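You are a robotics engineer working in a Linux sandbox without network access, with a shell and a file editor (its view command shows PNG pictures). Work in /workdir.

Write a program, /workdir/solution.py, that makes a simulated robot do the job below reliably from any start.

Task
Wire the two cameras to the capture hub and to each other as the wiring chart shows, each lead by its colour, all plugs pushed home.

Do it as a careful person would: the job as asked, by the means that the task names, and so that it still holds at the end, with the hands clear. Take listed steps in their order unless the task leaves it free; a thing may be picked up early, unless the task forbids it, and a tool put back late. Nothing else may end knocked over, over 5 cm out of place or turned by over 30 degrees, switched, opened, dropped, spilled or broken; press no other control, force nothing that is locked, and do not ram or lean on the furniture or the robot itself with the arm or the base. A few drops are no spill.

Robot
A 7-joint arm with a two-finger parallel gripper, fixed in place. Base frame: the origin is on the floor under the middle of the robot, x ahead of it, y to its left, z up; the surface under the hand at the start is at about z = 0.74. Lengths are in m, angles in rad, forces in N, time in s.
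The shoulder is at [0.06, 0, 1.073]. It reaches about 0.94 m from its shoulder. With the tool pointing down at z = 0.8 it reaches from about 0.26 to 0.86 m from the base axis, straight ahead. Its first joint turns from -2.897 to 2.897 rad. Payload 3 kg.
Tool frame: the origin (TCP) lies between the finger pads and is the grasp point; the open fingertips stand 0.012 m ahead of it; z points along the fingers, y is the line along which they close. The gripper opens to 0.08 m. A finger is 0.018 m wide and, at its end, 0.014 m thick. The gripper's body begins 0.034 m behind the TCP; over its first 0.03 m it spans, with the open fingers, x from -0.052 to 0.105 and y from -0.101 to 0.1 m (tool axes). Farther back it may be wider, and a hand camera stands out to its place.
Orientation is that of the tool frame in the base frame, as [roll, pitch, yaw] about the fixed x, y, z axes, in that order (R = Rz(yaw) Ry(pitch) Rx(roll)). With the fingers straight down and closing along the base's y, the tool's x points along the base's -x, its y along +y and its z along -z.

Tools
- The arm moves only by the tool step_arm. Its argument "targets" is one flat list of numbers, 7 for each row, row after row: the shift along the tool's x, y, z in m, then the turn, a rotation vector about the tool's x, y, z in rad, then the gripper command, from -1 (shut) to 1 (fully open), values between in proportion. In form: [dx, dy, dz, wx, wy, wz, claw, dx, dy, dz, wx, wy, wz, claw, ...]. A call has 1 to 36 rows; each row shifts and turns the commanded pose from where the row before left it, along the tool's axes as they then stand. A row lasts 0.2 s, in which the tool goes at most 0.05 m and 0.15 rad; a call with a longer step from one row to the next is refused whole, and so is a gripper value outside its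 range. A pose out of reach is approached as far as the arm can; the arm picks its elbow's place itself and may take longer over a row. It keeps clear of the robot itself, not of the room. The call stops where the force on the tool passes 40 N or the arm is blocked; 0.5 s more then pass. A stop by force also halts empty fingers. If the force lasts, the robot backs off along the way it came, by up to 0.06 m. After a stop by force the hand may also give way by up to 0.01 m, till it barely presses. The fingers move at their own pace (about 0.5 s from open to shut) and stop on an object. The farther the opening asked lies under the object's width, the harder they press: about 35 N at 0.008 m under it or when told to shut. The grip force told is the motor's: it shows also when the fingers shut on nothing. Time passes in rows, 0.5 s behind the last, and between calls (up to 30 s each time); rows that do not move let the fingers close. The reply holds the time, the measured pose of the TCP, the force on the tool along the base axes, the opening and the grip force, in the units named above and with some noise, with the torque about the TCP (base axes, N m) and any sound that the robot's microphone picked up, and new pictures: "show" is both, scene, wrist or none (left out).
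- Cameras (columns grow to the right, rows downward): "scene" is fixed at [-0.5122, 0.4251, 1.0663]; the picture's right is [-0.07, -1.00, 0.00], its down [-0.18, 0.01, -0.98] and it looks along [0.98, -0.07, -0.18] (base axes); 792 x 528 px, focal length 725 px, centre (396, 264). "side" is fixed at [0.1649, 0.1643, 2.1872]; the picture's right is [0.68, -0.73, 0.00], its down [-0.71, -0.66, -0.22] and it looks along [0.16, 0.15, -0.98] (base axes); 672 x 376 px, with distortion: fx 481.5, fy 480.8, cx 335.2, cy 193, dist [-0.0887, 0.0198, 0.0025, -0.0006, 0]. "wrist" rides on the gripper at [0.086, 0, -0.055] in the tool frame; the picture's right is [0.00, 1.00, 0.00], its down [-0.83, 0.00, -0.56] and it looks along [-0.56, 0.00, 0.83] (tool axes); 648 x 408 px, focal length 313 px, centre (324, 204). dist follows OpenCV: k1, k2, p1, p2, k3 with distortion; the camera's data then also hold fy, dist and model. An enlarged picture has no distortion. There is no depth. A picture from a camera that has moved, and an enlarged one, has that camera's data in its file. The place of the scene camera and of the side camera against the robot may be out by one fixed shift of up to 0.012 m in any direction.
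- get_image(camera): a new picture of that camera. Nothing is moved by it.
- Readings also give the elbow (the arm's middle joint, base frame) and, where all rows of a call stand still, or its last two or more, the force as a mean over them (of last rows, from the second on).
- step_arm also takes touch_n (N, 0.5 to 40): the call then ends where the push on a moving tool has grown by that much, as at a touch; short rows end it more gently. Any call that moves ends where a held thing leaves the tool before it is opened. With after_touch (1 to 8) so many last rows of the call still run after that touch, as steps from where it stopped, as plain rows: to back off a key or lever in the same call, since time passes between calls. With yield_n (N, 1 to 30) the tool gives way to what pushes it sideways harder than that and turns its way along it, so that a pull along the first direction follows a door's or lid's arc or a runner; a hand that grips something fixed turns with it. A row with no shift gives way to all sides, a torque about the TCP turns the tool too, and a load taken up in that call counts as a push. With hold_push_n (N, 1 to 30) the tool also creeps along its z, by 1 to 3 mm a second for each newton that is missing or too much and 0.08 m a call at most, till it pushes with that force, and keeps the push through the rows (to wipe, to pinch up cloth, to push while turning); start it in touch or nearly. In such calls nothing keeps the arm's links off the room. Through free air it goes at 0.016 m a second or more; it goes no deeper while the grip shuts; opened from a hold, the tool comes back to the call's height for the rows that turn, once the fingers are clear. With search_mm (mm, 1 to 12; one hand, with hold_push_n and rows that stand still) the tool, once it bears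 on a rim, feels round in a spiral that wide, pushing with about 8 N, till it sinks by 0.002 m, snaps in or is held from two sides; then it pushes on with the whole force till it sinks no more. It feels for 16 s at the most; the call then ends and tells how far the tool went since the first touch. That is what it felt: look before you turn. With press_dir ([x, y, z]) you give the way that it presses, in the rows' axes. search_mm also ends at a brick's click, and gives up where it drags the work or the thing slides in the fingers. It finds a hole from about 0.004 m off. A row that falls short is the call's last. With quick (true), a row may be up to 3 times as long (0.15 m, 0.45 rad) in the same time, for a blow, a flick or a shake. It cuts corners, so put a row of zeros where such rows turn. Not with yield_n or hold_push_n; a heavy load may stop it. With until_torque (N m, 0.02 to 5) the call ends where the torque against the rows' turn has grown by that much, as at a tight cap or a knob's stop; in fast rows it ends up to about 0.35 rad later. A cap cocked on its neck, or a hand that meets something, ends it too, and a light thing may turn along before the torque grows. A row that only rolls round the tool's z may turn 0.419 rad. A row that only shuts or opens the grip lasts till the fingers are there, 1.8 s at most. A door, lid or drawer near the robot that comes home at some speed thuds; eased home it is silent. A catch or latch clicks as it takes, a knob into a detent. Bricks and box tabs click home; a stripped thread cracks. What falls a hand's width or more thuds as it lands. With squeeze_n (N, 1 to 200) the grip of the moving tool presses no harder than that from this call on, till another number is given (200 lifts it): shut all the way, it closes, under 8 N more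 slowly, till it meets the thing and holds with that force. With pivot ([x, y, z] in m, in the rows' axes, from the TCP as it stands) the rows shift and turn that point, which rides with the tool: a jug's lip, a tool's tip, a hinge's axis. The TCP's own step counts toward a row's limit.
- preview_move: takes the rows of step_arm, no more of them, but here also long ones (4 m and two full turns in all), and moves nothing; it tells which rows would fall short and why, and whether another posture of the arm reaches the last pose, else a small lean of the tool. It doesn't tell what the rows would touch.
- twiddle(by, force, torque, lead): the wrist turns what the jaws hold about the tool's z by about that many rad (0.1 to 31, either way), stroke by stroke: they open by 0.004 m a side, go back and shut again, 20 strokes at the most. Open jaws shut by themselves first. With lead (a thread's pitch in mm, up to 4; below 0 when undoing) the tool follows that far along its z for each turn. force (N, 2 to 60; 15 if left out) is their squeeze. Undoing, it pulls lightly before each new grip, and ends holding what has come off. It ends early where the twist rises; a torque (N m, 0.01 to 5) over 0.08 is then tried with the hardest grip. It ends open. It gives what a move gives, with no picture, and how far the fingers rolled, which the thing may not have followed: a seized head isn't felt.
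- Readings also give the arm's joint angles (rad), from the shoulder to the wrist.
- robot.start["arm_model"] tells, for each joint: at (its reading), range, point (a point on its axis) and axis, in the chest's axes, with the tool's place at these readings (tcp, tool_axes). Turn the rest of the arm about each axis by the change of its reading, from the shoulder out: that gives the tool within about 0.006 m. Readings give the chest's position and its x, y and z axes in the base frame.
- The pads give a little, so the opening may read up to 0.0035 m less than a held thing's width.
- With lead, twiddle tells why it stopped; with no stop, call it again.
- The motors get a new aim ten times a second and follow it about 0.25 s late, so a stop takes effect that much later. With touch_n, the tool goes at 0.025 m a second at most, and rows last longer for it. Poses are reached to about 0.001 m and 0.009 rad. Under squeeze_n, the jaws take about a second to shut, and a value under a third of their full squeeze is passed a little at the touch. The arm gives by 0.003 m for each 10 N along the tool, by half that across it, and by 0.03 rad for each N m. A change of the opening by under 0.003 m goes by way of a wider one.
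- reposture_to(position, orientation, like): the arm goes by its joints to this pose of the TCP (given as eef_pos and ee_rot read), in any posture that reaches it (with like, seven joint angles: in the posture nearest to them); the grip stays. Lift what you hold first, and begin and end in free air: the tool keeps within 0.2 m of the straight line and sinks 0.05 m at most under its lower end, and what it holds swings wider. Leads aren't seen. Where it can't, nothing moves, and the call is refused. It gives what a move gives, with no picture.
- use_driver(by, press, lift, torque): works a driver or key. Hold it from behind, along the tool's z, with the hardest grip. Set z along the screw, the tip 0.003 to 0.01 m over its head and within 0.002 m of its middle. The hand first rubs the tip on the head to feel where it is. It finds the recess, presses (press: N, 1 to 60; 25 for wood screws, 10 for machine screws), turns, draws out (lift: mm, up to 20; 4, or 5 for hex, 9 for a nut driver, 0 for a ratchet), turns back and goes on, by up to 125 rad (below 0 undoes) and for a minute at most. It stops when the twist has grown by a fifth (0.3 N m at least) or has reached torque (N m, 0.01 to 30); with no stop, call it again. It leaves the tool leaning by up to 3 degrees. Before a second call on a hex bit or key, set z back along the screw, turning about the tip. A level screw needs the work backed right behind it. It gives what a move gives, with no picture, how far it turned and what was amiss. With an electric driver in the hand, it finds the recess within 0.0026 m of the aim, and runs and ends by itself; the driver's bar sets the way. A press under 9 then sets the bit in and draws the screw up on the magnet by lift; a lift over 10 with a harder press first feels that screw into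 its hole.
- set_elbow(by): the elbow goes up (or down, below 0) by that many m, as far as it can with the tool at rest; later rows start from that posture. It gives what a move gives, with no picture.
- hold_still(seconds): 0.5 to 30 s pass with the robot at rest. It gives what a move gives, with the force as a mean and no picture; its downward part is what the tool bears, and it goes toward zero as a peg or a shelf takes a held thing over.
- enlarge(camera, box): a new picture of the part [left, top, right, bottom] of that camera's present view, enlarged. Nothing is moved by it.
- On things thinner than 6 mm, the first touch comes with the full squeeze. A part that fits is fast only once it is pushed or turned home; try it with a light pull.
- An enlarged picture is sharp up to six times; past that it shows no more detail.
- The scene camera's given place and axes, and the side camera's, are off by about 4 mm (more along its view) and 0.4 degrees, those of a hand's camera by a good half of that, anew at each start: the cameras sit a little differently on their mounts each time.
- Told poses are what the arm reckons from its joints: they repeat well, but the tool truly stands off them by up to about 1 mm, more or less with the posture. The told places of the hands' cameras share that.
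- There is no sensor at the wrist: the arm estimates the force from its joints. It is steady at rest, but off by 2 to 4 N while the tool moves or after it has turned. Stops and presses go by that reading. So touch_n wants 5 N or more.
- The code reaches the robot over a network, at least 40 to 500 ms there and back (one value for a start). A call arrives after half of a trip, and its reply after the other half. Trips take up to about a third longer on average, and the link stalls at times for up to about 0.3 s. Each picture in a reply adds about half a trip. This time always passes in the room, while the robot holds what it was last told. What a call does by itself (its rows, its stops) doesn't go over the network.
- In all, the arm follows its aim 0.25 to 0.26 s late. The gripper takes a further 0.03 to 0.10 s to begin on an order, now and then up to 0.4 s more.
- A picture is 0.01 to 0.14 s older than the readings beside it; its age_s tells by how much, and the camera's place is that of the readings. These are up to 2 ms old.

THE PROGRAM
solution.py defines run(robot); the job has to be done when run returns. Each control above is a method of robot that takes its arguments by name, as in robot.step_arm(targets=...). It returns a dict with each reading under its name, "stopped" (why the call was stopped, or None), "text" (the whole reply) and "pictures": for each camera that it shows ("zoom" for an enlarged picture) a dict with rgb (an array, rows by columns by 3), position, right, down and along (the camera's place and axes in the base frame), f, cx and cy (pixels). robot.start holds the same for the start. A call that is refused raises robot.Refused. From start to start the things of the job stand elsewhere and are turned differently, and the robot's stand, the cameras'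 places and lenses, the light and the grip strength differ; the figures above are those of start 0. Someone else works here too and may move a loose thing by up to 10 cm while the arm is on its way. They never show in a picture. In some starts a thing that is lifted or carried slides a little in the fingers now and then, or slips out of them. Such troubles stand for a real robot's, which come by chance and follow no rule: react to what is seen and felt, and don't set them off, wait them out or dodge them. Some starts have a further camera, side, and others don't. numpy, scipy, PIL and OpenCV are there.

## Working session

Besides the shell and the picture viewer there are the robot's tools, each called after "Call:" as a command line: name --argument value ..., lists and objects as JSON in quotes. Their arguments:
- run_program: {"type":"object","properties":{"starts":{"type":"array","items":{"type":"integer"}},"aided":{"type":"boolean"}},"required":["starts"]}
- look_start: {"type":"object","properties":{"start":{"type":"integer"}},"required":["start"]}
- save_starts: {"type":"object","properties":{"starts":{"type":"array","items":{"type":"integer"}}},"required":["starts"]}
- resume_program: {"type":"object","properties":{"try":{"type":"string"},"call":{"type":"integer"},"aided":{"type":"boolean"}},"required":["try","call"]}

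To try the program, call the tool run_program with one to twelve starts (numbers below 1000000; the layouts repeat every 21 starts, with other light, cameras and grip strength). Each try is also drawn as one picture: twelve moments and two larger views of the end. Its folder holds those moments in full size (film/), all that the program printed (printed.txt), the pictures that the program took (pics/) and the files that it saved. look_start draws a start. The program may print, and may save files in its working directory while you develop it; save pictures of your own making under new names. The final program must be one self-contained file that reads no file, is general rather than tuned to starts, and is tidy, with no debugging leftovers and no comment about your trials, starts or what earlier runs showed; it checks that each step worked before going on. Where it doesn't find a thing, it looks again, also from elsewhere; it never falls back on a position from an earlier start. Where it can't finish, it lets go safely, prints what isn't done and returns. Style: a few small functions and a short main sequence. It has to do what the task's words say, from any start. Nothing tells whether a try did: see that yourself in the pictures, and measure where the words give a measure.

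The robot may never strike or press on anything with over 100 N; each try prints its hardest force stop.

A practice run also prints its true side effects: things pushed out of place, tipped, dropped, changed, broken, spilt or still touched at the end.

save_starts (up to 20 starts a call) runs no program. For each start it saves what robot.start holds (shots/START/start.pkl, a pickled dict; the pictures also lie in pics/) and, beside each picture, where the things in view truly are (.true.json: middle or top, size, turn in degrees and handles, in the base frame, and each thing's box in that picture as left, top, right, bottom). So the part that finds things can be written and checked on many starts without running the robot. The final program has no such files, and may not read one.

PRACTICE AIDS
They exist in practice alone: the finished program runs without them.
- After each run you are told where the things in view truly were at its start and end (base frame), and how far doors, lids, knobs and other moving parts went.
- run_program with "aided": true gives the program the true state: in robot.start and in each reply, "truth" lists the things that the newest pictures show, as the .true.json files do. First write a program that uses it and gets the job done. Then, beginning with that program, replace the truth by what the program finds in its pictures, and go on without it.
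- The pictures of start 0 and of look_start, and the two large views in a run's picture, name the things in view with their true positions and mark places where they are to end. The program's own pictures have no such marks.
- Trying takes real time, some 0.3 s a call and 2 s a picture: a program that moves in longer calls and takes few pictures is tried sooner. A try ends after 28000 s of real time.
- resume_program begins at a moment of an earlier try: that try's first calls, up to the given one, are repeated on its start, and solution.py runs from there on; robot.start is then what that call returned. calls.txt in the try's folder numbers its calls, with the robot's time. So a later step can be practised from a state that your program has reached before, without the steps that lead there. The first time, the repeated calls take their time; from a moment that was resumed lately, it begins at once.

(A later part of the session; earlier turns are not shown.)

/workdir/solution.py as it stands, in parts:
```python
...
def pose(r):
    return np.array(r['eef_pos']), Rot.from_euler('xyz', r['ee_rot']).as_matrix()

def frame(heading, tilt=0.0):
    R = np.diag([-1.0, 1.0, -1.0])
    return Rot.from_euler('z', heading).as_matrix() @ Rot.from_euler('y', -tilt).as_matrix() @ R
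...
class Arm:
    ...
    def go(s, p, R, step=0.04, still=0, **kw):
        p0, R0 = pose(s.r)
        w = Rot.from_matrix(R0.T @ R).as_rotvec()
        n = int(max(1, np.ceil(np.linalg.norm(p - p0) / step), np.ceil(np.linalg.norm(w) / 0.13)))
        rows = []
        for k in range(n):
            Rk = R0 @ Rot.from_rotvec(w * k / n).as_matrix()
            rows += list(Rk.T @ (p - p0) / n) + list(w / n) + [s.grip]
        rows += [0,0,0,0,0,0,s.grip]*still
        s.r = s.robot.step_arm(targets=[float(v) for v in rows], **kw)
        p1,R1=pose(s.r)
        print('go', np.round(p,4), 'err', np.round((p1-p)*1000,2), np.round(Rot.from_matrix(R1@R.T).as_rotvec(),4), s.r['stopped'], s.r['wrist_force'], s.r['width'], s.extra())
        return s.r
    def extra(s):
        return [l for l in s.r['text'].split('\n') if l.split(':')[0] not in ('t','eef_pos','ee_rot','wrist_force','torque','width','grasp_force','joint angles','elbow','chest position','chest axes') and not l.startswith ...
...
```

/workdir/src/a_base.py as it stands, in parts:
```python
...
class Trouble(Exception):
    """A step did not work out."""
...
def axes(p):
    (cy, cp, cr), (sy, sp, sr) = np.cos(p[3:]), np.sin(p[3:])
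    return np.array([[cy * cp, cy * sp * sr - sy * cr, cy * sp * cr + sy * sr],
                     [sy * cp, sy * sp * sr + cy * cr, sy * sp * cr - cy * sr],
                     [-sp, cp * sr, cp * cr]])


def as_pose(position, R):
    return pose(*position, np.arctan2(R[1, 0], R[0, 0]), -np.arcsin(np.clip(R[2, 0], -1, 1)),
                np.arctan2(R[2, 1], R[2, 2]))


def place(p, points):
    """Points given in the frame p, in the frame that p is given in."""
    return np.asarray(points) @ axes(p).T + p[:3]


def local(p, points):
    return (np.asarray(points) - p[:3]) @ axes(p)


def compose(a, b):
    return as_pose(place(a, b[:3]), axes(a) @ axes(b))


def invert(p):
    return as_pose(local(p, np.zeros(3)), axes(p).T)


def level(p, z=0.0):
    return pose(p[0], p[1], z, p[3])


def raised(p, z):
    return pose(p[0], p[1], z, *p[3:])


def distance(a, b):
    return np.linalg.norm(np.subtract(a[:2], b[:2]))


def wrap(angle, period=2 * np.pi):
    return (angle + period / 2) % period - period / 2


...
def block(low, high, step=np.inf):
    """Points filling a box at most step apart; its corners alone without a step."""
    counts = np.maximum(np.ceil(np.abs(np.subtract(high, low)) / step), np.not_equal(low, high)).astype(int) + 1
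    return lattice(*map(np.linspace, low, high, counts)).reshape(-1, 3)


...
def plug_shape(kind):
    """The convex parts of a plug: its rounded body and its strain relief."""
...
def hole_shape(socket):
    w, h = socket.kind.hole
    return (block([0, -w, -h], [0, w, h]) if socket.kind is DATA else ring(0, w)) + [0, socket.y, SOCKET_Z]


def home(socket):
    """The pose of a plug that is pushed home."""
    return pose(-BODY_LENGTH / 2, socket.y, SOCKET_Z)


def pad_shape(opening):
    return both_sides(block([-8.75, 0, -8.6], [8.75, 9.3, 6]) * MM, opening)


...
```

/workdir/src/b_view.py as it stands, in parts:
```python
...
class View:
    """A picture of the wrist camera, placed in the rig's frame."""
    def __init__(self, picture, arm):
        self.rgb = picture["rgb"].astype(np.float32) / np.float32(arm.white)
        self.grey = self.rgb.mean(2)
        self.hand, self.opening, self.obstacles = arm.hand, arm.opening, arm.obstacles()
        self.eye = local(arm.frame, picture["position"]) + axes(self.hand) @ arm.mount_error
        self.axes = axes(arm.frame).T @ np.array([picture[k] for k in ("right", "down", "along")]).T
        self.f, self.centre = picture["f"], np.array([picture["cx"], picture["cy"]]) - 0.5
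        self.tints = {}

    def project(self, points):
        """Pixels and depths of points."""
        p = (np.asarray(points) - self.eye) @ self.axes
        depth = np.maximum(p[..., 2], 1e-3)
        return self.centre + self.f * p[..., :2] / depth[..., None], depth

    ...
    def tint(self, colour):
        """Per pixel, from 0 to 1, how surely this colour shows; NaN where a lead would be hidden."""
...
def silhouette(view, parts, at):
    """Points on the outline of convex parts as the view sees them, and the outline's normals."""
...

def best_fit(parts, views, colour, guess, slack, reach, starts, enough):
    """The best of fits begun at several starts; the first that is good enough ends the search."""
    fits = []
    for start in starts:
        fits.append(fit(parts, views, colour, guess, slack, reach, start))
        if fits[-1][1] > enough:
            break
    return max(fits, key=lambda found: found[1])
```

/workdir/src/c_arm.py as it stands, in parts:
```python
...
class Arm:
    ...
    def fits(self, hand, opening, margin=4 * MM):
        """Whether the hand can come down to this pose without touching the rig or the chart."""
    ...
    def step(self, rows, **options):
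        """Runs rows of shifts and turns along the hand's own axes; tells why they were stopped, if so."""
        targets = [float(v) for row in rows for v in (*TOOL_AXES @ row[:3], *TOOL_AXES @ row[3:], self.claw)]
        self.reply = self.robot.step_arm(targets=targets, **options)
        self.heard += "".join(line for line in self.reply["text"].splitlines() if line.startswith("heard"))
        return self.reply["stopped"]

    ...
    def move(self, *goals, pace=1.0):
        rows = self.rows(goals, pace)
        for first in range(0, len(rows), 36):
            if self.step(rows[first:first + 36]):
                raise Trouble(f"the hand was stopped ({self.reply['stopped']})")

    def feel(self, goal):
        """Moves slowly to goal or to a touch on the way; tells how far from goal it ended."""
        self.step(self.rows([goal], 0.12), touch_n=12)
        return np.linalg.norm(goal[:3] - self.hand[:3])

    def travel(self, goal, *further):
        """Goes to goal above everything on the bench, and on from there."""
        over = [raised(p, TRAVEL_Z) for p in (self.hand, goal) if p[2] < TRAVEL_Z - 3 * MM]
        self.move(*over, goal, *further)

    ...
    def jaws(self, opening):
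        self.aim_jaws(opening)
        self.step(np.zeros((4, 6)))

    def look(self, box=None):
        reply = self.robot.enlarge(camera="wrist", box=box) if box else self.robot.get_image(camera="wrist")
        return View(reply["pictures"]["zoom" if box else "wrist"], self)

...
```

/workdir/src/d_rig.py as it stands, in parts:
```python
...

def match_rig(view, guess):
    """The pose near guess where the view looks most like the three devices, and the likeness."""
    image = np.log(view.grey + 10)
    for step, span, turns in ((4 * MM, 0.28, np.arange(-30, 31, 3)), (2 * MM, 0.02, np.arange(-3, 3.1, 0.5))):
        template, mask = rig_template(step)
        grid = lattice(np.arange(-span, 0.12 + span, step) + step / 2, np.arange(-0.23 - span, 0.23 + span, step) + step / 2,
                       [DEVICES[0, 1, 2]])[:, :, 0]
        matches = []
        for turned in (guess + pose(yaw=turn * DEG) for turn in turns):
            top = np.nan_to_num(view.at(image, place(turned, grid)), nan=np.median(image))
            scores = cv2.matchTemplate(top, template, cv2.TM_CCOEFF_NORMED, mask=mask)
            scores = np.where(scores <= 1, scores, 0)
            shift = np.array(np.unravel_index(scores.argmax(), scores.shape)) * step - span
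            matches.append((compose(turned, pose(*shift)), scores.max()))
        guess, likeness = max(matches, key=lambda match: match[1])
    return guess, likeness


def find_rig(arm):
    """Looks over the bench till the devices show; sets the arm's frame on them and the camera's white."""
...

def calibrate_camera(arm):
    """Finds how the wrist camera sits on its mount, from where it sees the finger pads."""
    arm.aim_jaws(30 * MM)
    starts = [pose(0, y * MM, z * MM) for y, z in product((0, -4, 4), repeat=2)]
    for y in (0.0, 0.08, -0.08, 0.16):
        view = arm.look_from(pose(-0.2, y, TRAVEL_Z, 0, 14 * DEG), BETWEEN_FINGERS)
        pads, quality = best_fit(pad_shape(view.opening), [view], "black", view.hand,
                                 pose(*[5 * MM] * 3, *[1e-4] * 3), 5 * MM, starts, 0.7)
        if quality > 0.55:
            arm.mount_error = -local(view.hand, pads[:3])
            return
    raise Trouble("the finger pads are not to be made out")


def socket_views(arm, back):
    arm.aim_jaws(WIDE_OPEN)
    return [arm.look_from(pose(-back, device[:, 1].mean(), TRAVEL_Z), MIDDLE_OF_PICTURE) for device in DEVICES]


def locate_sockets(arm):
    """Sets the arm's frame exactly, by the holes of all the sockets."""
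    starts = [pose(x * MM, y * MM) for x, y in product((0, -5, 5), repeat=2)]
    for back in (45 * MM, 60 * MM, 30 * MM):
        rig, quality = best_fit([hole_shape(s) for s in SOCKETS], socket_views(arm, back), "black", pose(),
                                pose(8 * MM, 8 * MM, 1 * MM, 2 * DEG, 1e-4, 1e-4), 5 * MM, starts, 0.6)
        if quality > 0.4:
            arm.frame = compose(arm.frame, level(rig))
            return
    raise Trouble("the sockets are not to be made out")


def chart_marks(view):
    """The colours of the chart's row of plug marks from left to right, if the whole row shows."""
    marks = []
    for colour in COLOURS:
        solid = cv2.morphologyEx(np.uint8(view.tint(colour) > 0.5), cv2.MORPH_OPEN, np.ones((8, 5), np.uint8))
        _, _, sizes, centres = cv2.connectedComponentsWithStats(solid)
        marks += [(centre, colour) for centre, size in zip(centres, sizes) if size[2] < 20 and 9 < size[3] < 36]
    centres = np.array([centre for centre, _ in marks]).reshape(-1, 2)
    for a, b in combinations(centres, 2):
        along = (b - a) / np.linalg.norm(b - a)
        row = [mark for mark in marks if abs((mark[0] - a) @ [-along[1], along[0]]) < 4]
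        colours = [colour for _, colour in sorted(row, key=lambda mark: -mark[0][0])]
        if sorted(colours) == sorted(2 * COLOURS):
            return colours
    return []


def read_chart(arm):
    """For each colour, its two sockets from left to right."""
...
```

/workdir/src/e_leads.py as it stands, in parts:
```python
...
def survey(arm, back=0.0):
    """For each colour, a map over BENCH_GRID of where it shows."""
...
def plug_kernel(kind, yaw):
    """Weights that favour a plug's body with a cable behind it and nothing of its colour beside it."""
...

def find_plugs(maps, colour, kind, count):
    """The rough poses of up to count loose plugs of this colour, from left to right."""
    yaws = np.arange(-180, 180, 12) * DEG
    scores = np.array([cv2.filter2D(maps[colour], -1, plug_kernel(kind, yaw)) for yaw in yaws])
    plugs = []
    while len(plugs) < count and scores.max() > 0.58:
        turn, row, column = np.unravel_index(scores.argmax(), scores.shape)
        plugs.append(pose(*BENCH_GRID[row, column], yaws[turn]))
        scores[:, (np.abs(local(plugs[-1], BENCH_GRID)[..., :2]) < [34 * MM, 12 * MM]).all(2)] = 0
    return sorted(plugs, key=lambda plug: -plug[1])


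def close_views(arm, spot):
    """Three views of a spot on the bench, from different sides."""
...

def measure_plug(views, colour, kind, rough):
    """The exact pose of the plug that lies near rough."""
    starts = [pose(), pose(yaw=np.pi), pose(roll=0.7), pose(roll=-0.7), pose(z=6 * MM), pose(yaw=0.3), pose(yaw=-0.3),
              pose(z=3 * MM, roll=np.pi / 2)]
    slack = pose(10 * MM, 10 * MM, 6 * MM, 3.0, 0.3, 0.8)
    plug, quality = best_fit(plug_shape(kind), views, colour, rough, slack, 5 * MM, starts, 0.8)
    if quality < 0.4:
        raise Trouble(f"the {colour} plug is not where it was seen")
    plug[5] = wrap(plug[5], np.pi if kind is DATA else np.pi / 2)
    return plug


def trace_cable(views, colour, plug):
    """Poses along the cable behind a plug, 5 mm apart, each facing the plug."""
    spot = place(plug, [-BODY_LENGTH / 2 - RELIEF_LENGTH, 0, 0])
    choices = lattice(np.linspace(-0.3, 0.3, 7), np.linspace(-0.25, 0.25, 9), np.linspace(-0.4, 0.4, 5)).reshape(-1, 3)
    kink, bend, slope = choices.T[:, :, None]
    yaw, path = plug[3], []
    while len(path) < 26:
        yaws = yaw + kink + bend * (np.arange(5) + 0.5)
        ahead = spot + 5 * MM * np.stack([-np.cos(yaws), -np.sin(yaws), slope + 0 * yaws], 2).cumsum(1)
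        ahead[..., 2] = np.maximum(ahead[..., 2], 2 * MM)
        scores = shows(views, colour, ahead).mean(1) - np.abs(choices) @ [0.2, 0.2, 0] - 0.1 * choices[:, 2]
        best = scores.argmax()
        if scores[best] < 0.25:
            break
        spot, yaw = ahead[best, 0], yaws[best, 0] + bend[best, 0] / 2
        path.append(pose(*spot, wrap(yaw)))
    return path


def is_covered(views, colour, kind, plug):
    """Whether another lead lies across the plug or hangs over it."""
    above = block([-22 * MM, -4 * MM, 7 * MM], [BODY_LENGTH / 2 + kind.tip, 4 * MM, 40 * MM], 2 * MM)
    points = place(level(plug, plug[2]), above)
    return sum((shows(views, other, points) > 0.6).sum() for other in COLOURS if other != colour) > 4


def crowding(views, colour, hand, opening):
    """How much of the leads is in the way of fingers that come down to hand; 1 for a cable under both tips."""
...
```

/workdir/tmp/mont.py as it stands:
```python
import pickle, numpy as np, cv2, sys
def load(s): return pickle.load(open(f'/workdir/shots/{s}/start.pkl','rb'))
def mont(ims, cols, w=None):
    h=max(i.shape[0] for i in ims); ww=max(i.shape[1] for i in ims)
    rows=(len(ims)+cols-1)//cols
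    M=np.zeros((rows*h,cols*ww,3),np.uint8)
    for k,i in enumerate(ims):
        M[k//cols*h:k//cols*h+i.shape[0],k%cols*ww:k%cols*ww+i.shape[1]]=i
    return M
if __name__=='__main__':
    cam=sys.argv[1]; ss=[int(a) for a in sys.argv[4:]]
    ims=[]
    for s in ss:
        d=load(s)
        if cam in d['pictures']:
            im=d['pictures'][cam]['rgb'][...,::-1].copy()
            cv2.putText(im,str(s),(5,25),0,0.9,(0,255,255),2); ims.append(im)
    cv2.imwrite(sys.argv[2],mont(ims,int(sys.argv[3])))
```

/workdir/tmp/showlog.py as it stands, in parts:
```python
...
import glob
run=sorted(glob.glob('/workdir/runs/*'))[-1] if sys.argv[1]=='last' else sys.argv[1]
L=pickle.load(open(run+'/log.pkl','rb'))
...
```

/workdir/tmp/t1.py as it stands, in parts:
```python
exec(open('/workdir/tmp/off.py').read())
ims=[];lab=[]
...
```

```bash
cd /workdir && cat > src/f_plan.py <<'EOF'


# ---------------------------------------------------------------- choosing what to do

Grasp = namedtuple("Grasp", "cost hand opening spot")
Job = namedtuple("Job", "colour plug socket shift_only")


def tilted_over(spot, tilt, tip_z):
    """The hand, tilted forward, with the middle of its fingertips over spot and their lowest edge at tip_z."""
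    return compose(pose(spot[0], spot[1], tip_z + FINGER_WIDTH / 2 * np.sin(tilt), spot[3], -tilt), pose(z=FINGERTIP))


def body_grasps(arm, plug, socket):
    """The ways to take a plug by its body that also serve to push it into the socket."""
    opening, unrolled = socket.kind.width + 10 * MM, pose(*plug[:5])
    grasps = []
    for tilt, back in product(np.arange(0, 25, 6) * DEG, (3 * MM, 7 * MM)):
        spot = compose(unrolled, pose(3 * MM * np.sin(tilt) - back))
        hand = tilted_over(spot, tilt, max(spot[2] - 5 * MM, 1 * MM))
        pushing = compose(home(socket), compose(invert(unrolled), hand))
        stretch = max(arm.stretch(hand), arm.stretch(pushing), 0)
        if stretch < 1 and -30 * DEG < pushing[4] < 12 * DEG and arm.fits(hand, opening):
            grasps.append(Grasp(tilt / (12 * DEG) + 2 * stretch + back / (8 * MM), hand, opening, spot))
    return grasps


def cable_grasps(arm, path):
    """The ways to pinch a cable; the nearer to its plug and the squarer, the better."""
    grasps = []
    for (k, spot), yaw, tilt in product(list(enumerate(path))[2::2], np.arange(-105, 106, 15) * DEG, (0, 12 * DEG, 24 * DEG)):
        twist = abs(wrap(yaw - spot[3], np.pi))
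        hand, opening = tilted_over(pose(*spot[:3], yaw), tilt, 0), 15 * MM + 22 * MM * np.tan(twist)
        if spot[2] < 12 * MM and twist < 58 * DEG and arm.fits(hand, opening):
            grasps.append(Grasp(k / 8 + (twist / (35 * DEG)) ** 2 + tilt / (24 * DEG), hand, opening, spot))
    return grasps


def freest(grasps, views, colour):
    """The best of the grasps whose fingers have room, or None."""
    rated = [(crowding(views, colour, g.hand, g.opening), g) for g in sorted(grasps, key=lambda g: g.cost)[:60]]
    return min((pair for pair in rated if pair[0] < 3), key=lambda pair: 2 * pair[0] + pair[1].cost, default=[None])[-1]


def clutter(maps, colour, plug):
    """How much of the leads lies where a plug at this pose would be taken; 1 for one cable across."""
    cells = (place(plug, block([-0.028, -0.028, 0], [0.028, 0.028, 0], BENCH_STEP)) - BENCH_GRID[0, 0]) / BENCH_STEP
    return sum(ndimage.map_coordinates(image, cells.T[:2], order=0).sum() * (0.4 if c == colour else 1)
               for c, image in maps.items()) / 56


def resting_place(arm, maps, job, plug, grasp, mate):
    """Where the hand, holding the cable, should lay the plug down so that it can be taken by its body."""
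    tether = np.inf
    if mate in arm.seated:
        tether = max(distance(home(mate), plug) - 20 * MM, distance(home(mate), home(job.socket)) + 50 * MM)
    flip = np.pi * round((grasp.hand[3] - grasp.spot[3]) / np.pi)
    held_at = compose(invert(level(plug)), level(grasp.spot))
    places = []
    for x, y, yaw in product(np.arange(-0.2, -0.09, 0.025), np.arange(-0.36, 0.37, 0.02), np.arange(-60, 61, 20) * DEG):
        target = pose(x, y, BODY_HEIGHT / 2, yaw)
        if 30 * MM < distance(target, plug) < 0.3 and distance(home(mate), target) < tether:
            effort = distance(target, plug) / 0.06 + (abs(yaw - plug[3]) + abs(yaw)) / (90 * DEG)
            places.append((effort + 2.5 * clutter(maps, job.colour, target), target))
    for _, target in sorted(places, key=lambda entry: entry[0]):
        spot = compose(target, held_at)
        spot[3] = grasp.hand[3] + wrap(spot[3] + flip - grasp.hand[3])
        hand = tilted_over(spot, -grasp.hand[4], 2 * MM)
        if arm.fits(hand, 30 * MM) and body_grasps(arm, target, job.socket):
            return hand
    raise Trouble(f"there is no place to lay the {job.colour} plug")


def job_for(arm, colour, sockets, plugs, shifts):
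    """The next thing to do with one lead."""
    if len(plugs) < 2:
        return Job(colour, plugs[0], min(sockets, key=lambda s: distance(home(s), plugs[0])), False)
    # The plug that pulls the cable straightest goes first; its mate must not be left close to the devices.
    first = int(distance(home(sockets[1]), plugs[0]) > distance(home(sockets[0]), plugs[1]))
    if plugs[1 - first][0] > -60 * MM and shifts < 3:
        return Job(colour, plugs[1 - first], sockets[1 - first], True)
    return Job(colour, plugs[first], sockets[first], False)


def next_job(arm, wiring, maps, setbacks, shifts):
    """Goes on with a lead that is begun, else begins the one that will lie across the fewest loose plugs."""
    empty = {colour: [s for s in sockets if s not in arm.seated] for colour, sockets in wiring.items()}
    loose = {colour: find_plugs(maps, colour, sockets[0].kind, len(sockets)) for colour, sockets in empty.items() if sockets}
    loose = {colour: plugs for colour, plugs in loose.items() if plugs}
    if not loose:
        raise Trouble("no loose plug is to be seen")

    def drawback(colour):
        left, right = wiring[colour]
        under = sum(right.y - 0.03 < p[1] < left.y + 0.03 and p[0] > -0.2 for c in loose if c != colour for p in loose[c])
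        begun = len(empty[colour]) == 1 or shifts[colour] > 0
        return under + 2 * setbacks[colour] + 3 * (len(empty[colour]) - len(loose[colour])) - 5 * begun

    colour = min(loose, key=drawback)
    return job_for(arm, colour, empty[colour], loose[colour], shifts[colour])
EOF
cat > src/g_work.py <<'EOF'


# ---------------------------------------------------------------- handling the leads

def check_hold(arm, width, what):
    if not width - 3 * MM < arm.opening < width + 1.5 * MM:
        raise Trouble(f"the fingers do not hold the {what}")


def take(arm, grasp, width, what):
    arm.aim_jaws(grasp.opening)
    arm.travel(grasp.hand + pose(z=28 * MM))
    if arm.feel(grasp.hand) > 5 * MM:
        raise Trouble(f"something keeps the fingers off the {what}")
    arm.jaws(0)
    check_hold(arm, width, what)


def let_go(arm):
    """Opens the fingers just enough to free what they hold, and lifts them away."""
    if arm.claw == -1:
        arm.jaws(max(arm.opening + 6 * MM, 14 * MM))
    arm.move(raised(arm.hand, max(arm.hand[2], TRAVEL_Z)))


def shift_plug(arm, maps, views, job, plug, mate):
    """Draws a plug out by its cable and lays it where the hand has room."""
    grasp = freest(cable_grasps(arm, trace_cable(views, job.colour, plug)), views, job.colour)
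    if grasp is None:
        raise Trouble(f"the {job.colour} cable cannot be reached")
    target = resting_place(arm, maps, job, plug, grasp, mate)
    take(arm, grasp, 4 * MM, f"{job.colour} cable")
    pulls = (grasp.hand + pose(*axes(grasp.spot) @ [-length, 0, 2 * MM]) for length in (60 * MM, 30 * MM))
    drawn = next((hand for hand in pulls if arm.fits(hand, 4 * MM)), grasp.hand)
    arm.move(drawn, raised(drawn, 48 * MM), raised(target, 48 * MM), target + pose(z=14 * MM), pace=0.6)
    arm.feel(target)
    let_go(arm)


def measure_grip(arm, job, grip):
    """Holds the plug over the bare bench in front of its socket; tells its pose in the hand."""
    starts = [pose(x * MM, 0, z * MM, 0, pitch) for pitch, x, z in product((0, 0.25, -0.25), (0, -6, 6), (0, -4))]
    for x, y in ((-0.14, 0), (-0.16, 0.02)):
        arm.move(pose(x, job.socket.y + y, CARRY_Z - grip[2]))
        check_hold(arm, job.socket.kind.width, f"{job.colour} plug")
        view = arm.look(BETWEEN_FINGERS)
        plug, quality = best_fit(plug_shape(job.socket.kind), [view], job.colour, compose(view.hand, grip),
                                 pose(6 * MM, 0.7 * MM, 4 * MM, 2 * DEG, 12 * DEG, 1 * DEG), 3 * MM, starts, 0.6)
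        if quality > 0.3:
            return compose(invert(view.hand), plug) * [1, 1, 1, 1, 1, 0]
    raise Trouble(f"the {job.colour} plug is not to be made out in the hand")


def push_home(arm, socket, grip):
    """Sets the held plug before its socket and feels it in; tells whether it snapped home."""
    goal = compose(home(socket), invert(grip))
    if arm.stretch(goal) > 1.2 or not -32 * DEG < goal[4] < 14 * DEG:
        raise Trouble("the plug sits askew in the fingers")
    before = goal - pose(socket.kind.tip + 10 * MM)
    arm.move(before + pose(-10 * MM, 0, CARRY_Z - SOCKET_Z), before)
    arm.feel(goal - pose(socket.kind.tip + 1.5 * MM))
    snaps = arm.heard.count("snap")
    arm.step(np.zeros((2, 6)), hold_push_n=25, search_mm=5, press_dir=(TOOL_AXES @ axes(arm.hand)[0]).tolist())
    if arm.heard.count("snap") > snaps and arm.hand[0] > goal[0] - 3 * MM:
        return True
    arm.move(before, before + pose(-10 * MM, 0, CARRY_Z - SOCKET_Z), pace=0.4)
    return False


def plug_in(arm, job, plug, grasp):
    take(arm, grasp, job.socket.kind.width, f"{job.colour} plug")
    grip = compose(invert(arm.hand), pose(*plug[:5])) * [1, 0, 1, 0, 1, 0]
    lifted = raised(arm.hand, CARRY_Z - grip[2])
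    arm.move(lifted, *[lifted - pose(lifted[0] + 60 * MM)] * bool(lifted[0] > -60 * MM), pace=0.7)
    for _ in range(3):
        grip = measure_grip(arm, job, grip)
        if push_home(arm, job.socket, grip):
            arm.seated.add(job.socket)
            return let_go(arm)
    raise Trouble(f"the {job.colour} plug does not go into {job.socket.device}")


def back_off(arm):
    """Lays down whatever the hand still holds, in front of the devices, and lifts the hand away."""
    try:
        if arm.claw == -1 and arm.opening > 1 * MM and arm.hand[2] > 30 * MM:
            spot = pose(min(arm.hand[0], -0.14), arm.hand[1], arm.hand[2], arm.hand[3])
            arm.move(spot, raised(spot, 40 * MM), pace=0.5)
            arm.feel(raised(spot, FINGERTIP + 3 * MM))
        let_go(arm)
    except Trouble as trouble:
        print(f"While backing off, {trouble}.")
        arm.jaws(arm.opening + 8 * MM)


def check_seats(arm, wiring):
    """Looks at all the seated plugs, and strikes off those that are not home any more."""
    views = socket_views(arm, 45 * MM)
    arm.heard = ""
    for colour, sockets in wiring.items():
        for socket in arm.seated.intersection(sockets):
            view = min(views, key=lambda v: abs(v.eye[1] - socket.y))
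            plug, quality = fit(plug_shape(socket.kind), [view], colour, home(socket),
                                pose(6 * MM, 1 * MM, 0.5 * MM, *[1 * DEG] * 3), 4 * MM)
            if quality < 0.25 or plug[0] < home(socket)[0] - 3 * MM:
                arm.seated.remove(socket)


def do_job(arm, wiring, maps, job, shifts):
    """Plugs in the job's plug if it can be taken where it lies, else shifts it."""
    kind = job.socket.kind
    views = close_views(arm, job.plug)
    plug = measure_plug(views, job.colour, kind, job.plug)
    awkward = job.shift_only or abs(plug[5]) > 30 * DEG and kind is DATA or is_covered(views, job.colour, kind, plug)
    grasp = None if awkward else freest(body_grasps(arm, plug, job.socket), views, job.colour)
    if grasp:
        plug_in(arm, job, plug, grasp)
    else:
        mate, = set(wiring[job.colour]) - {job.socket}
        shift_plug(arm, maps, views, job, plug, mate)
        shifts[job.colour] += 1


def connect_leads(arm, wiring):
    """Works on one plug after the other, looking over the bench anew before each."""
    setbacks, shifts = Counter(), Counter()
    for _ in range(60):
        job = Job(None, None, None, False)
        try:
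            if len(arm.seated) == len(SOCKETS) or "pop" in arm.heard:
                check_seats(arm, wiring)
            if len(arm.seated) == len(SOCKETS) or sum(setbacks.values()) > 20:
                return
            maps = survey(arm, back=setbacks[None] % 3 * 0.03)
            job = next_job(arm, wiring, maps, setbacks, shifts)
            do_job(arm, wiring, maps, job, shifts)
        except Trouble as trouble:
            print(f"Trying again: {trouble}.")
            setbacks[job.colour] += 1
            back_off(arm)


def run(robot):
    arm = Arm(robot)
    try:
        find_rig(arm)
        calibrate_camera(arm)
        locate_sockets(arm)
        connect_leads(arm, read_chart(arm))
    except (Trouble, robot.Refused) as trouble:
        print(f"Giving up: {trouble}.")
    back_off(arm)
    missing = [f"a {s.kind.name} socket of {s.device}" for s in SOCKETS if s not in arm.seated]
    print("Not wired: " + ", ".join(missing) + "." if missing else "All ten plugs are home.")
EOF
cat > src/dev.py <<'EOF'


# ================================================================ DEV HOOKS (not part of the final program)
import pickle as _pk, time as _time, builtins as _bi, traceback as _tb
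_log=open('log.txt','w'); _meta=open('views.pkl','wb'); _S={'n':0,'arm':None,'truth':{}, 'stat':Counter()}
def _f(p): return 'None' if p is None else '['+' '.join('%.1f'%v for v in np.r_[p[:3]/MM,p[3:]/DEG])+']'
def _L(*a):
    arm=_S['arm']; _bi.print('%6.1f c%d v%d'%(arm.reply['t'] if arm else 0,_S.get('calls',0),_S['n']),*a,file=_log,flush=True)
def print(*a): _L('PRINT',*a); _bi.print(*[str(x)[:90] for x in a])
def _truth(reply):
    T=reply.get('truth')
    if T is None: return
    T=T['things'] if isinstance(T,dict) else T
    _S['truth']=[t for t in T if 'plug' in t['name']]
def _true(colour,kind,near):
    arm=_S['arm']; out=[]
    for t in _S['truth'] or []:
        if t['name'].startswith(colour):
            p=pose(*local(arm.frame,t['centre']),wrap(np.radians(t.get('yaw',0)+90)-arm.frame[3]))
            if abs(wrap(p[3]-near[3]))>np.pi/2: p[3]=wrap(p[3]+np.pi)
            p=compose(p,pose(-(kind.tip-10*MM)/2)); out.append((distance(p,near),p,t.get('tilt')))
    if not out: return ''
    _,p,tilt=min(out,key=lambda o:o[0]); return 'ERR %s tilt %s'%(_f((near-p)[:4]),tilt)
_vi=View.__init__
def _vinit(self,picture,arm):
    _vi(self,picture,arm); self.n=_S['n']; _S['n']+=1
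    _pk.dump(dict(pic={k:v for k,v in picture.items() if k!='rgb'},hand=arm.hand,opening=arm.opening,seated=[SOCKETS.index(s) for s in arm.seated],frame=arm.frame,mount_error=arm.mount_error,white=arm.white,truth=_S['truth']),_meta); _meta.flush()
View.__init__=_vinit
class _Robot:
    def __init__(s,r): s.r=r; s.start=r.start; s.Refused=r.Refused
    def __getattr__(s,k):
        def call(**kw):
            _S['calls']=_S.get('calls',0)+1
            rep=getattr(s.r,k)(**kw); _truth(rep)
            ex=[l for l in rep['text'].split('\n') if l.startswith(('heard','stopped','the tool went')) ]
            if k=='step_arm' and (ex or rep['stopped']):
                arm=_S['arm']; arm.reply=rep
                _L('   step',_f(arm.hand),'w %.1f'%(rep['width']*1e3),'F',np.round(np.array(rep['wrist_force'])@axes(arm.frame),1),[e[:110] for e in ex] or rep['stopped'])
            return rep
        return call
def _hook(name,fmt):
    f=globals()[name]
    def g(*a,**k):
        t=_time.process_time()
        try: r=f(*a,**k)
        except Trouble as e:
            _L(name,'TROUBLE',e); raise
        s=fmt(r,*a,**k)
        if s is not None: _L(name,s,'(%.1fs)'%(_time.process_time()-t))
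        return r
    globals()[name]=g
_ai=Arm.__init__
def _ainit(self,robot): _ai(self,robot); _S['arm']=self
Arm.__init__=_ainit
_hook('match_rig',lambda r,*a:'%s %.2f'%(_f(r[0]),r[1]))
_hook('best_fit',lambda r,*a:_S.update(q=r[1]))
_hook('fit',lambda r,parts,views,colour,guess,*a:('%s %s q %.2f'%(colour,_f(r[0]-guess),r[1]) if len(a)==2 else None))
_hook('calibrate_camera',lambda r,arm:'%s q %.2f white %s'%(np.round(arm.mount_error/MM,1),_S['q'],np.round(arm.white,2)))
_hook('locate_sockets',lambda r,arm:'%s q %.2f'%(_f(arm.frame),_S['q']))
_hook('chart_marks',lambda r,v:' '.join(r))
_hook('find_plugs',lambda r,maps,c,kind,n:'%s %d: '%(c,n)+' '.join(_f(p[[0,1,2,3]]) for p in r))
_hook('next_job',lambda r,*a:'>>> %s %s -> %d %s'%(r.colour,_f(r.plug),SOCKETS.index(r.socket),'SHIFT' if r.shift_only else ''))
_hook('measure_plug',lambda r,v,c,kind,rough:'%s q %.2f %s'%(_f(r),_S['q'],_true(c,kind,r)))
_hook('is_covered',lambda r,*a:'COVERED' if r else None)
_hook('trace_cable',lambda r,*a:'%d %s'%(len(r),_f(r[-1]) if r else ''))
_hook('freest',lambda r,gs,views,c:'of %d: %s'%(len(gs),'none '+str([round(crowding(views,c,g.hand,g.opening),1) for g in gs[:10]]) if r is None else '%s open %.0f cost %.1f crowd %.1f'%(_f(r.hand),r.opening/MM,r.cost,crowding(views,c,r.hand,r.opening))))
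_hook('resting_place',lambda r,*a:(_S['stat'].update(['shift']),_f(r))[1])
_hook('take',lambda r,arm,g,*a:'off %s w %.1f'%(_f(arm.hand-g.hand),arm.opening/MM))
_hook('measure_grip',lambda r,arm,job,grip:'%s was %s q %.2f %s'%(_f(r),_f(grip),_S['q'],_true(job.colour,job.socket.kind,compose(arm.hand,r))))
_hook('push_home',lambda r,arm,s,grip:(_S['stat'].update(['push_'+str(r)]),'%s off %s'%(r,_f(arm.hand-compose(home(s),invert(grip)))))[1])
_hook('check_seats',lambda r,arm,w:str(sorted(SOCKETS.index(s) for s in arm.seated)))
_run=run
def run(robot):
    try: _run(_Robot(robot))
    except Exception:
        _L(_tb.format_exc()); _bi.print(_tb.format_exc()[-900:])
    _bi.print(dict(_S['stat']))
EOF
cat > build.sh <<'EOF'
#!/bin/bash
# ./build.sh [dev] [extra.py]
cd /workdir
cat src/[a-z]_*.py > solution.py
if [ "$1" = dev ]; then cat src/dev.py >> solution.py; fi
if [ -n "$2" ]; then cat "$2" >> solution.py; fi
python -m py_compile solution.py && wc -l solution.py
EOF
chmod +x build.sh
cat > tmp/off.py <<'EOF'
import sys,glob,pickle,json,os; sys.path.insert(0,'/workdir/tmp')
from mont import mont
src=''.join(open(f).read() for f in sorted(glob.glob('/workdir/src/[a-z]_*.py')))
exec(compile(src,'sol','exec'))
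np.set_printoptions(suppress=True,precision=2,linewidth=200)
def fmt(p): return '['+' '.join('%.1f'%v for v in np.r_[p[:3]/MM,p[3:]/DEG])+']'
def bgr(v): return np.clip(v.rgb[...,::-1],0,255).astype(np.uint8).copy()
def dots(v,pts,im=None,col=(0,255,255),r=6):
    im=bgr(v) if im is None else im
    for u in v.project(pts)[0]: cv2.circle(im,tuple(np.round(u*8).astype(int)),r,col,-1,cv2.LINE_AA,3)
    return im
def overlay(v,parts,at,im=None,col=(0,255,255)):
    return dots(v,place(at,silhouette(v,parts,at)[0]),im,col)
CC=dict(zip(COLOURS,[(0,0,255),(0,255,0),(255,80,0),(0,255,255),(255,0,255)]))
def labels(v):
    im=np.repeat(v.grey[...,None]*0.5,3,2)
    for c,col in CC.items():
        t=v.tint(c); a=np.nan_to_num(t)[...,None]; im=im*(1-a)+a*np.array(col)
        if c=='black': im[np.isnan(t)]=im[np.isnan(t)]*0.7+[40,30,0]
    return np.clip(im,0,255).astype(np.uint8)
def mapim(maps):
    im=np.zeros(BENCH_GRID.shape[:2]+(3,))+40
    for c,col in CC.items():
        a=maps[c][...,None]; im=im*(1-a)+a*np.array(col)
    return np.clip(im,0,255).astype(np.uint8)[::-1,::-1].copy()
class FakeArm(Arm):
    hand=None; opening=None
    def __init__(s,m):
        s.hand,s.opening,s.frame,s.mount_error,s.white=m['hand'],m['opening'],m['frame'],m['mount_error'],m['white']
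        s.seated={SOCKETS[i] for i in m['seated']}; s.queue=[]
    def aim_jaws(s,o): pass
    def look_from(s,*a): return s.queue.pop(0)
class Run:
    def __init__(s,name):
        g=sorted(glob.glob('/workdir/runs/*'+name)); s.dir=g[-1]; s.meta=[]
        with open(s.dir+'/views.pkl','rb') as f:
            while True:
                try: s.meta.append(pickle.load(f))
                except EOFError: break
        s.files=sorted([f for f in glob.glob(s.dir+'/pics/*.png') if not os.path.basename(f).startswith('000_')],key=lambda f:int(os.path.basename(f).split('_')[0]))
        s.files=s.files[len(s.files)-len(s.meta):]
    def arm(s,k): return FakeArm(s.meta[k])
    def view(s,k):
        m=s.meta[k]; return View(dict(m['pic'],rgb=cv2.imread(s.files[k])[...,::-1]),s.arm(k))
    def maps(s,k):
        a=s.arm(k); a.queue=[s.view(k+i) for i in range(3)]; return survey(a)
def save(ims,cols,name='a',scale=1):
    M=mont(ims,cols)
    if scale!=1: M=cv2.resize(M,None,fx=scale,fy=scale,interpolation=cv2.INTER_AREA)
    cv2.imwrite(f'/workdir/tmp/{name}.png',M)
EOF
cat > tmp/v.py <<'EOF'
# v.py RUN cols scale idx...   (idx with suffix l = labels); pictures turned upright
exec(open('/workdir/tmp/off.py').read())
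R=Run(sys.argv[1]); ims=[]
for a in sys.argv[4:]:
    if ':' in a: r,a=a.split(':'); R=Run(r)
    k=int(a.rstrip('lm'))
    if a.endswith('m'): im=cv2.resize(mapim(R.maps(k)),None,fx=1.27,fy=1.27)
    else:
        v=R.view(k); im=(labels(v) if a.endswith('l') else bgr(v))[::-1,::-1].copy()
    cv2.putText(im,a,(5,22),0,0.7,(255,255,0),2); ims.append(im)
save(ims,int(sys.argv[2]),scale=float(sys.argv[3]))
EOF
cat > tmp/t2.py <<'EOF'
exec(open('/workdir/tmp/off.py').read())
import time
ims=[]
KIND=dict(red=POWER,black=POWER,blue=DATA,green=DATA,yellow=SYNC)
for s in (1,2,3,4,5,7):
    D=pickle.load(open(f'runs/007_start{s}/data.pkl','rb'))
    _,o,h=D['rig']; frame=pose(o[0],o[1],0.74,h)
    def A(k,err=np.zeros(3),white=np.ones(3),frame=frame):
        p,R=D[k]['pose']; hand=compose(invert(frame),as_pose(p,R@TOOL_AXES))
        return FakeArm(dict(hand=hand,opening=D[k]['width'],frame=frame,mount_error=err,white=white,seated=[]))
    V=lambda k,*a,**kw: View(D[k],A(k,*a,**kw))
    t=time.time(); r=match_rig(V('first',frame=pose(z=.74)),compose(pose(yaw=45*DEG),pose(0.7))); print(s,fmt(r[0]),r[1],fmt(frame),time.time()-t)
    w=np.median(D['over1']['rgb'][:150].reshape(-1,3),0); w=w/w.mean()
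    v=V('pads',white=w)
    at,q=fit(pad_shape(v.opening),[v],'black',v.hand,pose(5*MM,5*MM,5*MM,1e-4,1e-4,1e-4),5*MM)
    err=-local(v.hand,at[:3]); print('  mount',err/MM,q)
    vs=[V(k,err,w) for k in ('port2','port1','port0')]
    t=time.time(); at,q=fit([hole_shape(x) for x in SOCKETS],vs,'black',pose(),pose(8*MM,8*MM,1*MM,2*DEG,1e-4,1e-4),5*MM); print('  ports',fmt(at),q,time.time()-t)
    frame2=compose(frame,level(at))
    a=A('over0',err,w,frame2); a.queue=[V('over%d'%i,err,w,frame2) for i in range(3)]
    t=time.time(); maps=survey(a); ims.append(mapim(maps))
    T={}
    for i in range(3):
        tr=D['over%d'%i]['truth']; tr=tr['things'] if isinstance(tr,dict) else tr
        for x in tr:
            if 'plug' in x['name']: T[(x['name'].split()[0],round(x['centre'][0],2),round(x['centre'][1],2))]=pose(*local(frame2,x['centre']),wrap(np.radians(x['yaw']+90)-frame2[3]))
    for c in COLOURS:
        P=find_plugs(maps,c,KIND[c],3); out=[]
        for p in P:
            q=min((q for k,q in T.items() if k[0]==c),key=lambda q:distance(p,q)); 
            sc=cv2.filter2D(maps[c],-1,plug_kernel(KIND[c],p[3]))[tuple(np.round((p[:2]-BENCH_GRID[0,0,:2])/BENCH_STEP).astype(int))]
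            out.append(fmt((p-q)[[0,1,2,3]])+' %.2f'%sc)
        print('   ',c,*out)
    print('   t',time.time()-t)
save(ims,2)
EOF
python tmp/t2.py
```

```text
1 [476.6 595.4 0.0 45.0 -0.0 0.0] 0.8990809 [477.2 596.0 740.0 45.0 0.0 0.0] 0.8114519119262695
  mount [ 1.72 -2.01 -4.85] 0.5916666666666667
  ports [-3.6 -4.0 0.4 0.0 -0.0 0.0] 0.915 0.21574044227600098
    red [-118.8 18.3 -0.0 -168.0] 0.62 [1.2 0.3 -0.0 0.0] 0.99 [1.0 0.8 -0.0 0.0] 0.99
    green [3.3 0.6 -0.0 -2.0] 0.97 [3.4 0.3 -0.0 -2.0] 0.97
    blue [2.0 -0.9 -0.0 0.0] 0.98 [2.0 -0.7 -0.0 0.0] 0.98
    yellow [-2.5 -0.5 -0.0 1.0] 0.97 [0.4 -0.3 -0.0 0.0] 0.98
    black [4.5 -0.8 -0.0 0.0] 0.95 [1.7 0.7 -0.0 6.0] 0.86
   t 2.3382627964019775
2 [441.2 557.2 0.0 45.0 -0.0 0.0] 0.92457795 [440.4 556.4 740.0 45.0 0.0 0.0] 1.0644667148590088
  mount [-0.88 -1.43  0.37] 0.7583333333333333
  ports [-0.0 -2.3 -0.1 -0.0 -0.0 0.0] 0.9383333333333334 0.30157470703125
    red [-68.0 4.5 -0.0 -174.0] 0.59 [-2.0 2.5 -0.0 6.0] 0.95 [2.5 1.7 -0.0 6.0] 0.98
    green [0.5 0.7 -0.0 4.0] 0.93 [0.3 1.5 -0.0 4.0] 0.95
    blue [3.0 0.2 -0.0 -3.0] 0.96 [1.3 0.5 -0.0 -3.0] 0.97
    yellow [-3.7 -0.7 -0.0 1.0] 0.99 [-1.5 0.1 -0.0 1.0] 0.98
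    black [1.6 0.3 -0.0 -4.0] 0.94 [1.7 0.9 -0.0 -4.0] 0.94
   t 3.1542270183563232
3 [550.1 589.7 0.0 44.5 -0.0 0.0] 0.8961007 [550.7 590.3 740.0 44.5 0.0 0.0] 0.6802570819854736
  mount [ 1.08  3.88 -0.1 ] 0.7416666666666667
  ports [-1.4 1.8 0.3 0.4 -0.0 0.0] 0.765 0.219740629196167
    red [1.2 2.9 -0.0 0.9] 1.00 [0.8 1.7 -0.0 0.9] 1.00
    green [1.5 -0.1 -0.0 -4.1] 0.97 [3.4 -0.5 -0.0 -4.1] 0.95
    blue [4.9 0.8 -0.0 -5.1] 0.93 [3.4 0.4 -0.0 -5.1] 0.97
    yellow [-3.8 2.6 -0.0 4.9] 0.97 [-49.0 3.7 -0.0 -175.1] 0.59 [1.0 1.7 -0.0 4.9] 0.97
    black [240.0 798.0 -0.0 -217.1] 0.60 [-2.0 -0.0 -0.0 -1.1] 0.67 [2.0 0.7 -0.0 -1.1] 0.88
   t 2.1775853633880615
4 [441.2 557.2 0.0 45.0 -0.0 0.0] 0.8874706 [440.4 556.4 740.0 45.0 0.0 0.0] 0.6139872074127197
  mount [ 1.56 -0.76  2.52] 0.7333333333333333
  ports [1.9 -1.8 0.6 -0.1 -0.0 -0.0] 0.85 0.2277824878692627
    red [2.4 3.0 -0.0 5.9] 0.97 [4.3 2.9 -0.0 5.9] 0.93
    green [3.6 2.6 -0.0 5.9] 0.95 [4.7 -1.1 -0.0 -6.1] 0.92
    blue [1.3 1.4 -0.0 -2.1] 0.97 [4.2 -0.4 -0.0 -2.1] 0.96
    yellow [-3.3 -0.9 -0.0 -5.1] 0.97 [-51.3 -2.9 -0.0 -185.1] 0.61 [3.6 0.8 -0.0 -5.1] 0.96
    black [5.3 0.8 -0.0 2.9] 0.96 [6.1 -1.1 -0.0 2.9] 0.94
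   t 1.9726762771606445
5 [478.0 591.1 0.0 45.5 -0.0 0.0] 0.87986207 [478.6 591.7 740.0 45.0 0.0 0.0] 0.5967755317687988
  mount [ 0.86 -1.64 -0.39] 0.7666666666666667
  ports [-1.3 -0.4 -0.3 0.0 -0.0 -0.0] 0.935 0.20428729057312012
    red [-0.9 -1.2 -0.0 2.0] 0.99 [1.6 -0.7 -0.0 2.0] 0.99
    green [2.7 1.0 -0.0 2.0] 0.97 [2.3 0.8 -0.0 1.0] 0.97
    blue [2.2 -1.6 -0.0 -4.0] 0.94 [2.4 -2.0 -0.0 -5.0] 0.97
    yellow [-0.5 1.0 -0.0 5.0] 0.96 [-49.8 1.4 -0.0 -175.0] 0.59 [0.2 -0.6 -0.0 5.0] 0.98
    black [4.8 -1.4 -0.0 2.0] 0.96 [5.2 -2.7 -0.0 2.0] 0.96
   t 1.9723186492919922
7 [405.9 519.0 0.0 45.0 -0.0 0.0] 0.88387275 [407.9 518.2 740.0 45.0 0.0 0.0] 0.5529892444610596
  mount [ 0.53 -0.37  1.2 ] 0.7416666666666667
  ports [0.9 1.0 0.6 -0.2 -0.0 0.0] 0.945 0.2376103401184082
    red [3.9 0.2 -0.0 -3.2] 0.99 [0.7 -1.9 -0.0 -3.2] 0.99
    green [0.7 -0.4 -0.0 0.8] 0.98 [1.2 -1.0 -0.0 0.8] 0.83
    blue [1.4 0.6 -0.0 4.8] 0.95 [1.1 0.5 -0.0 4.8] 0.95
    yellow [-0.3 -0.8 -0.0 -4.2] 0.97 [-58.3 -4.8 -0.0 -184.2] 0.62 [-0.8 -1.7 -0.0 -4.2] 0.97
    black [4.4 -3.1 -0.0 -4.2] 0.92 [6.6 -4.7 -0.0 -4.2] 0.93
   t 2.2944419384002686
```

View /workdir/tmp/a.png

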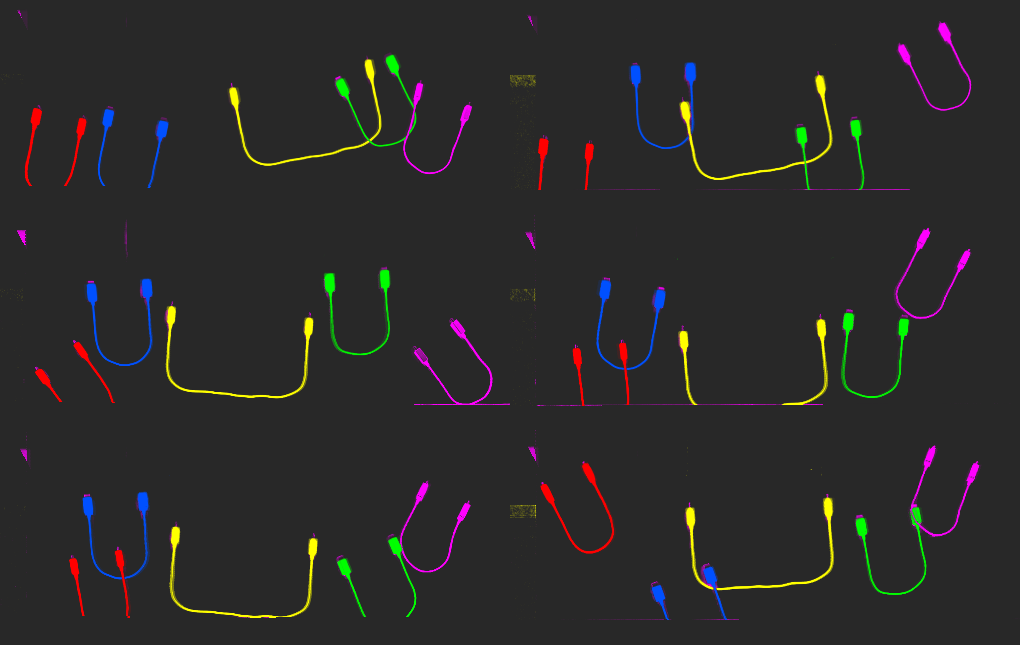

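```bash
cd /workdir && sed -i 's/scores.max() > 0.58/scores.max() > 0.64/' src/e_leads.py && ./build.sh dev
```

```text
929 solution.py
```

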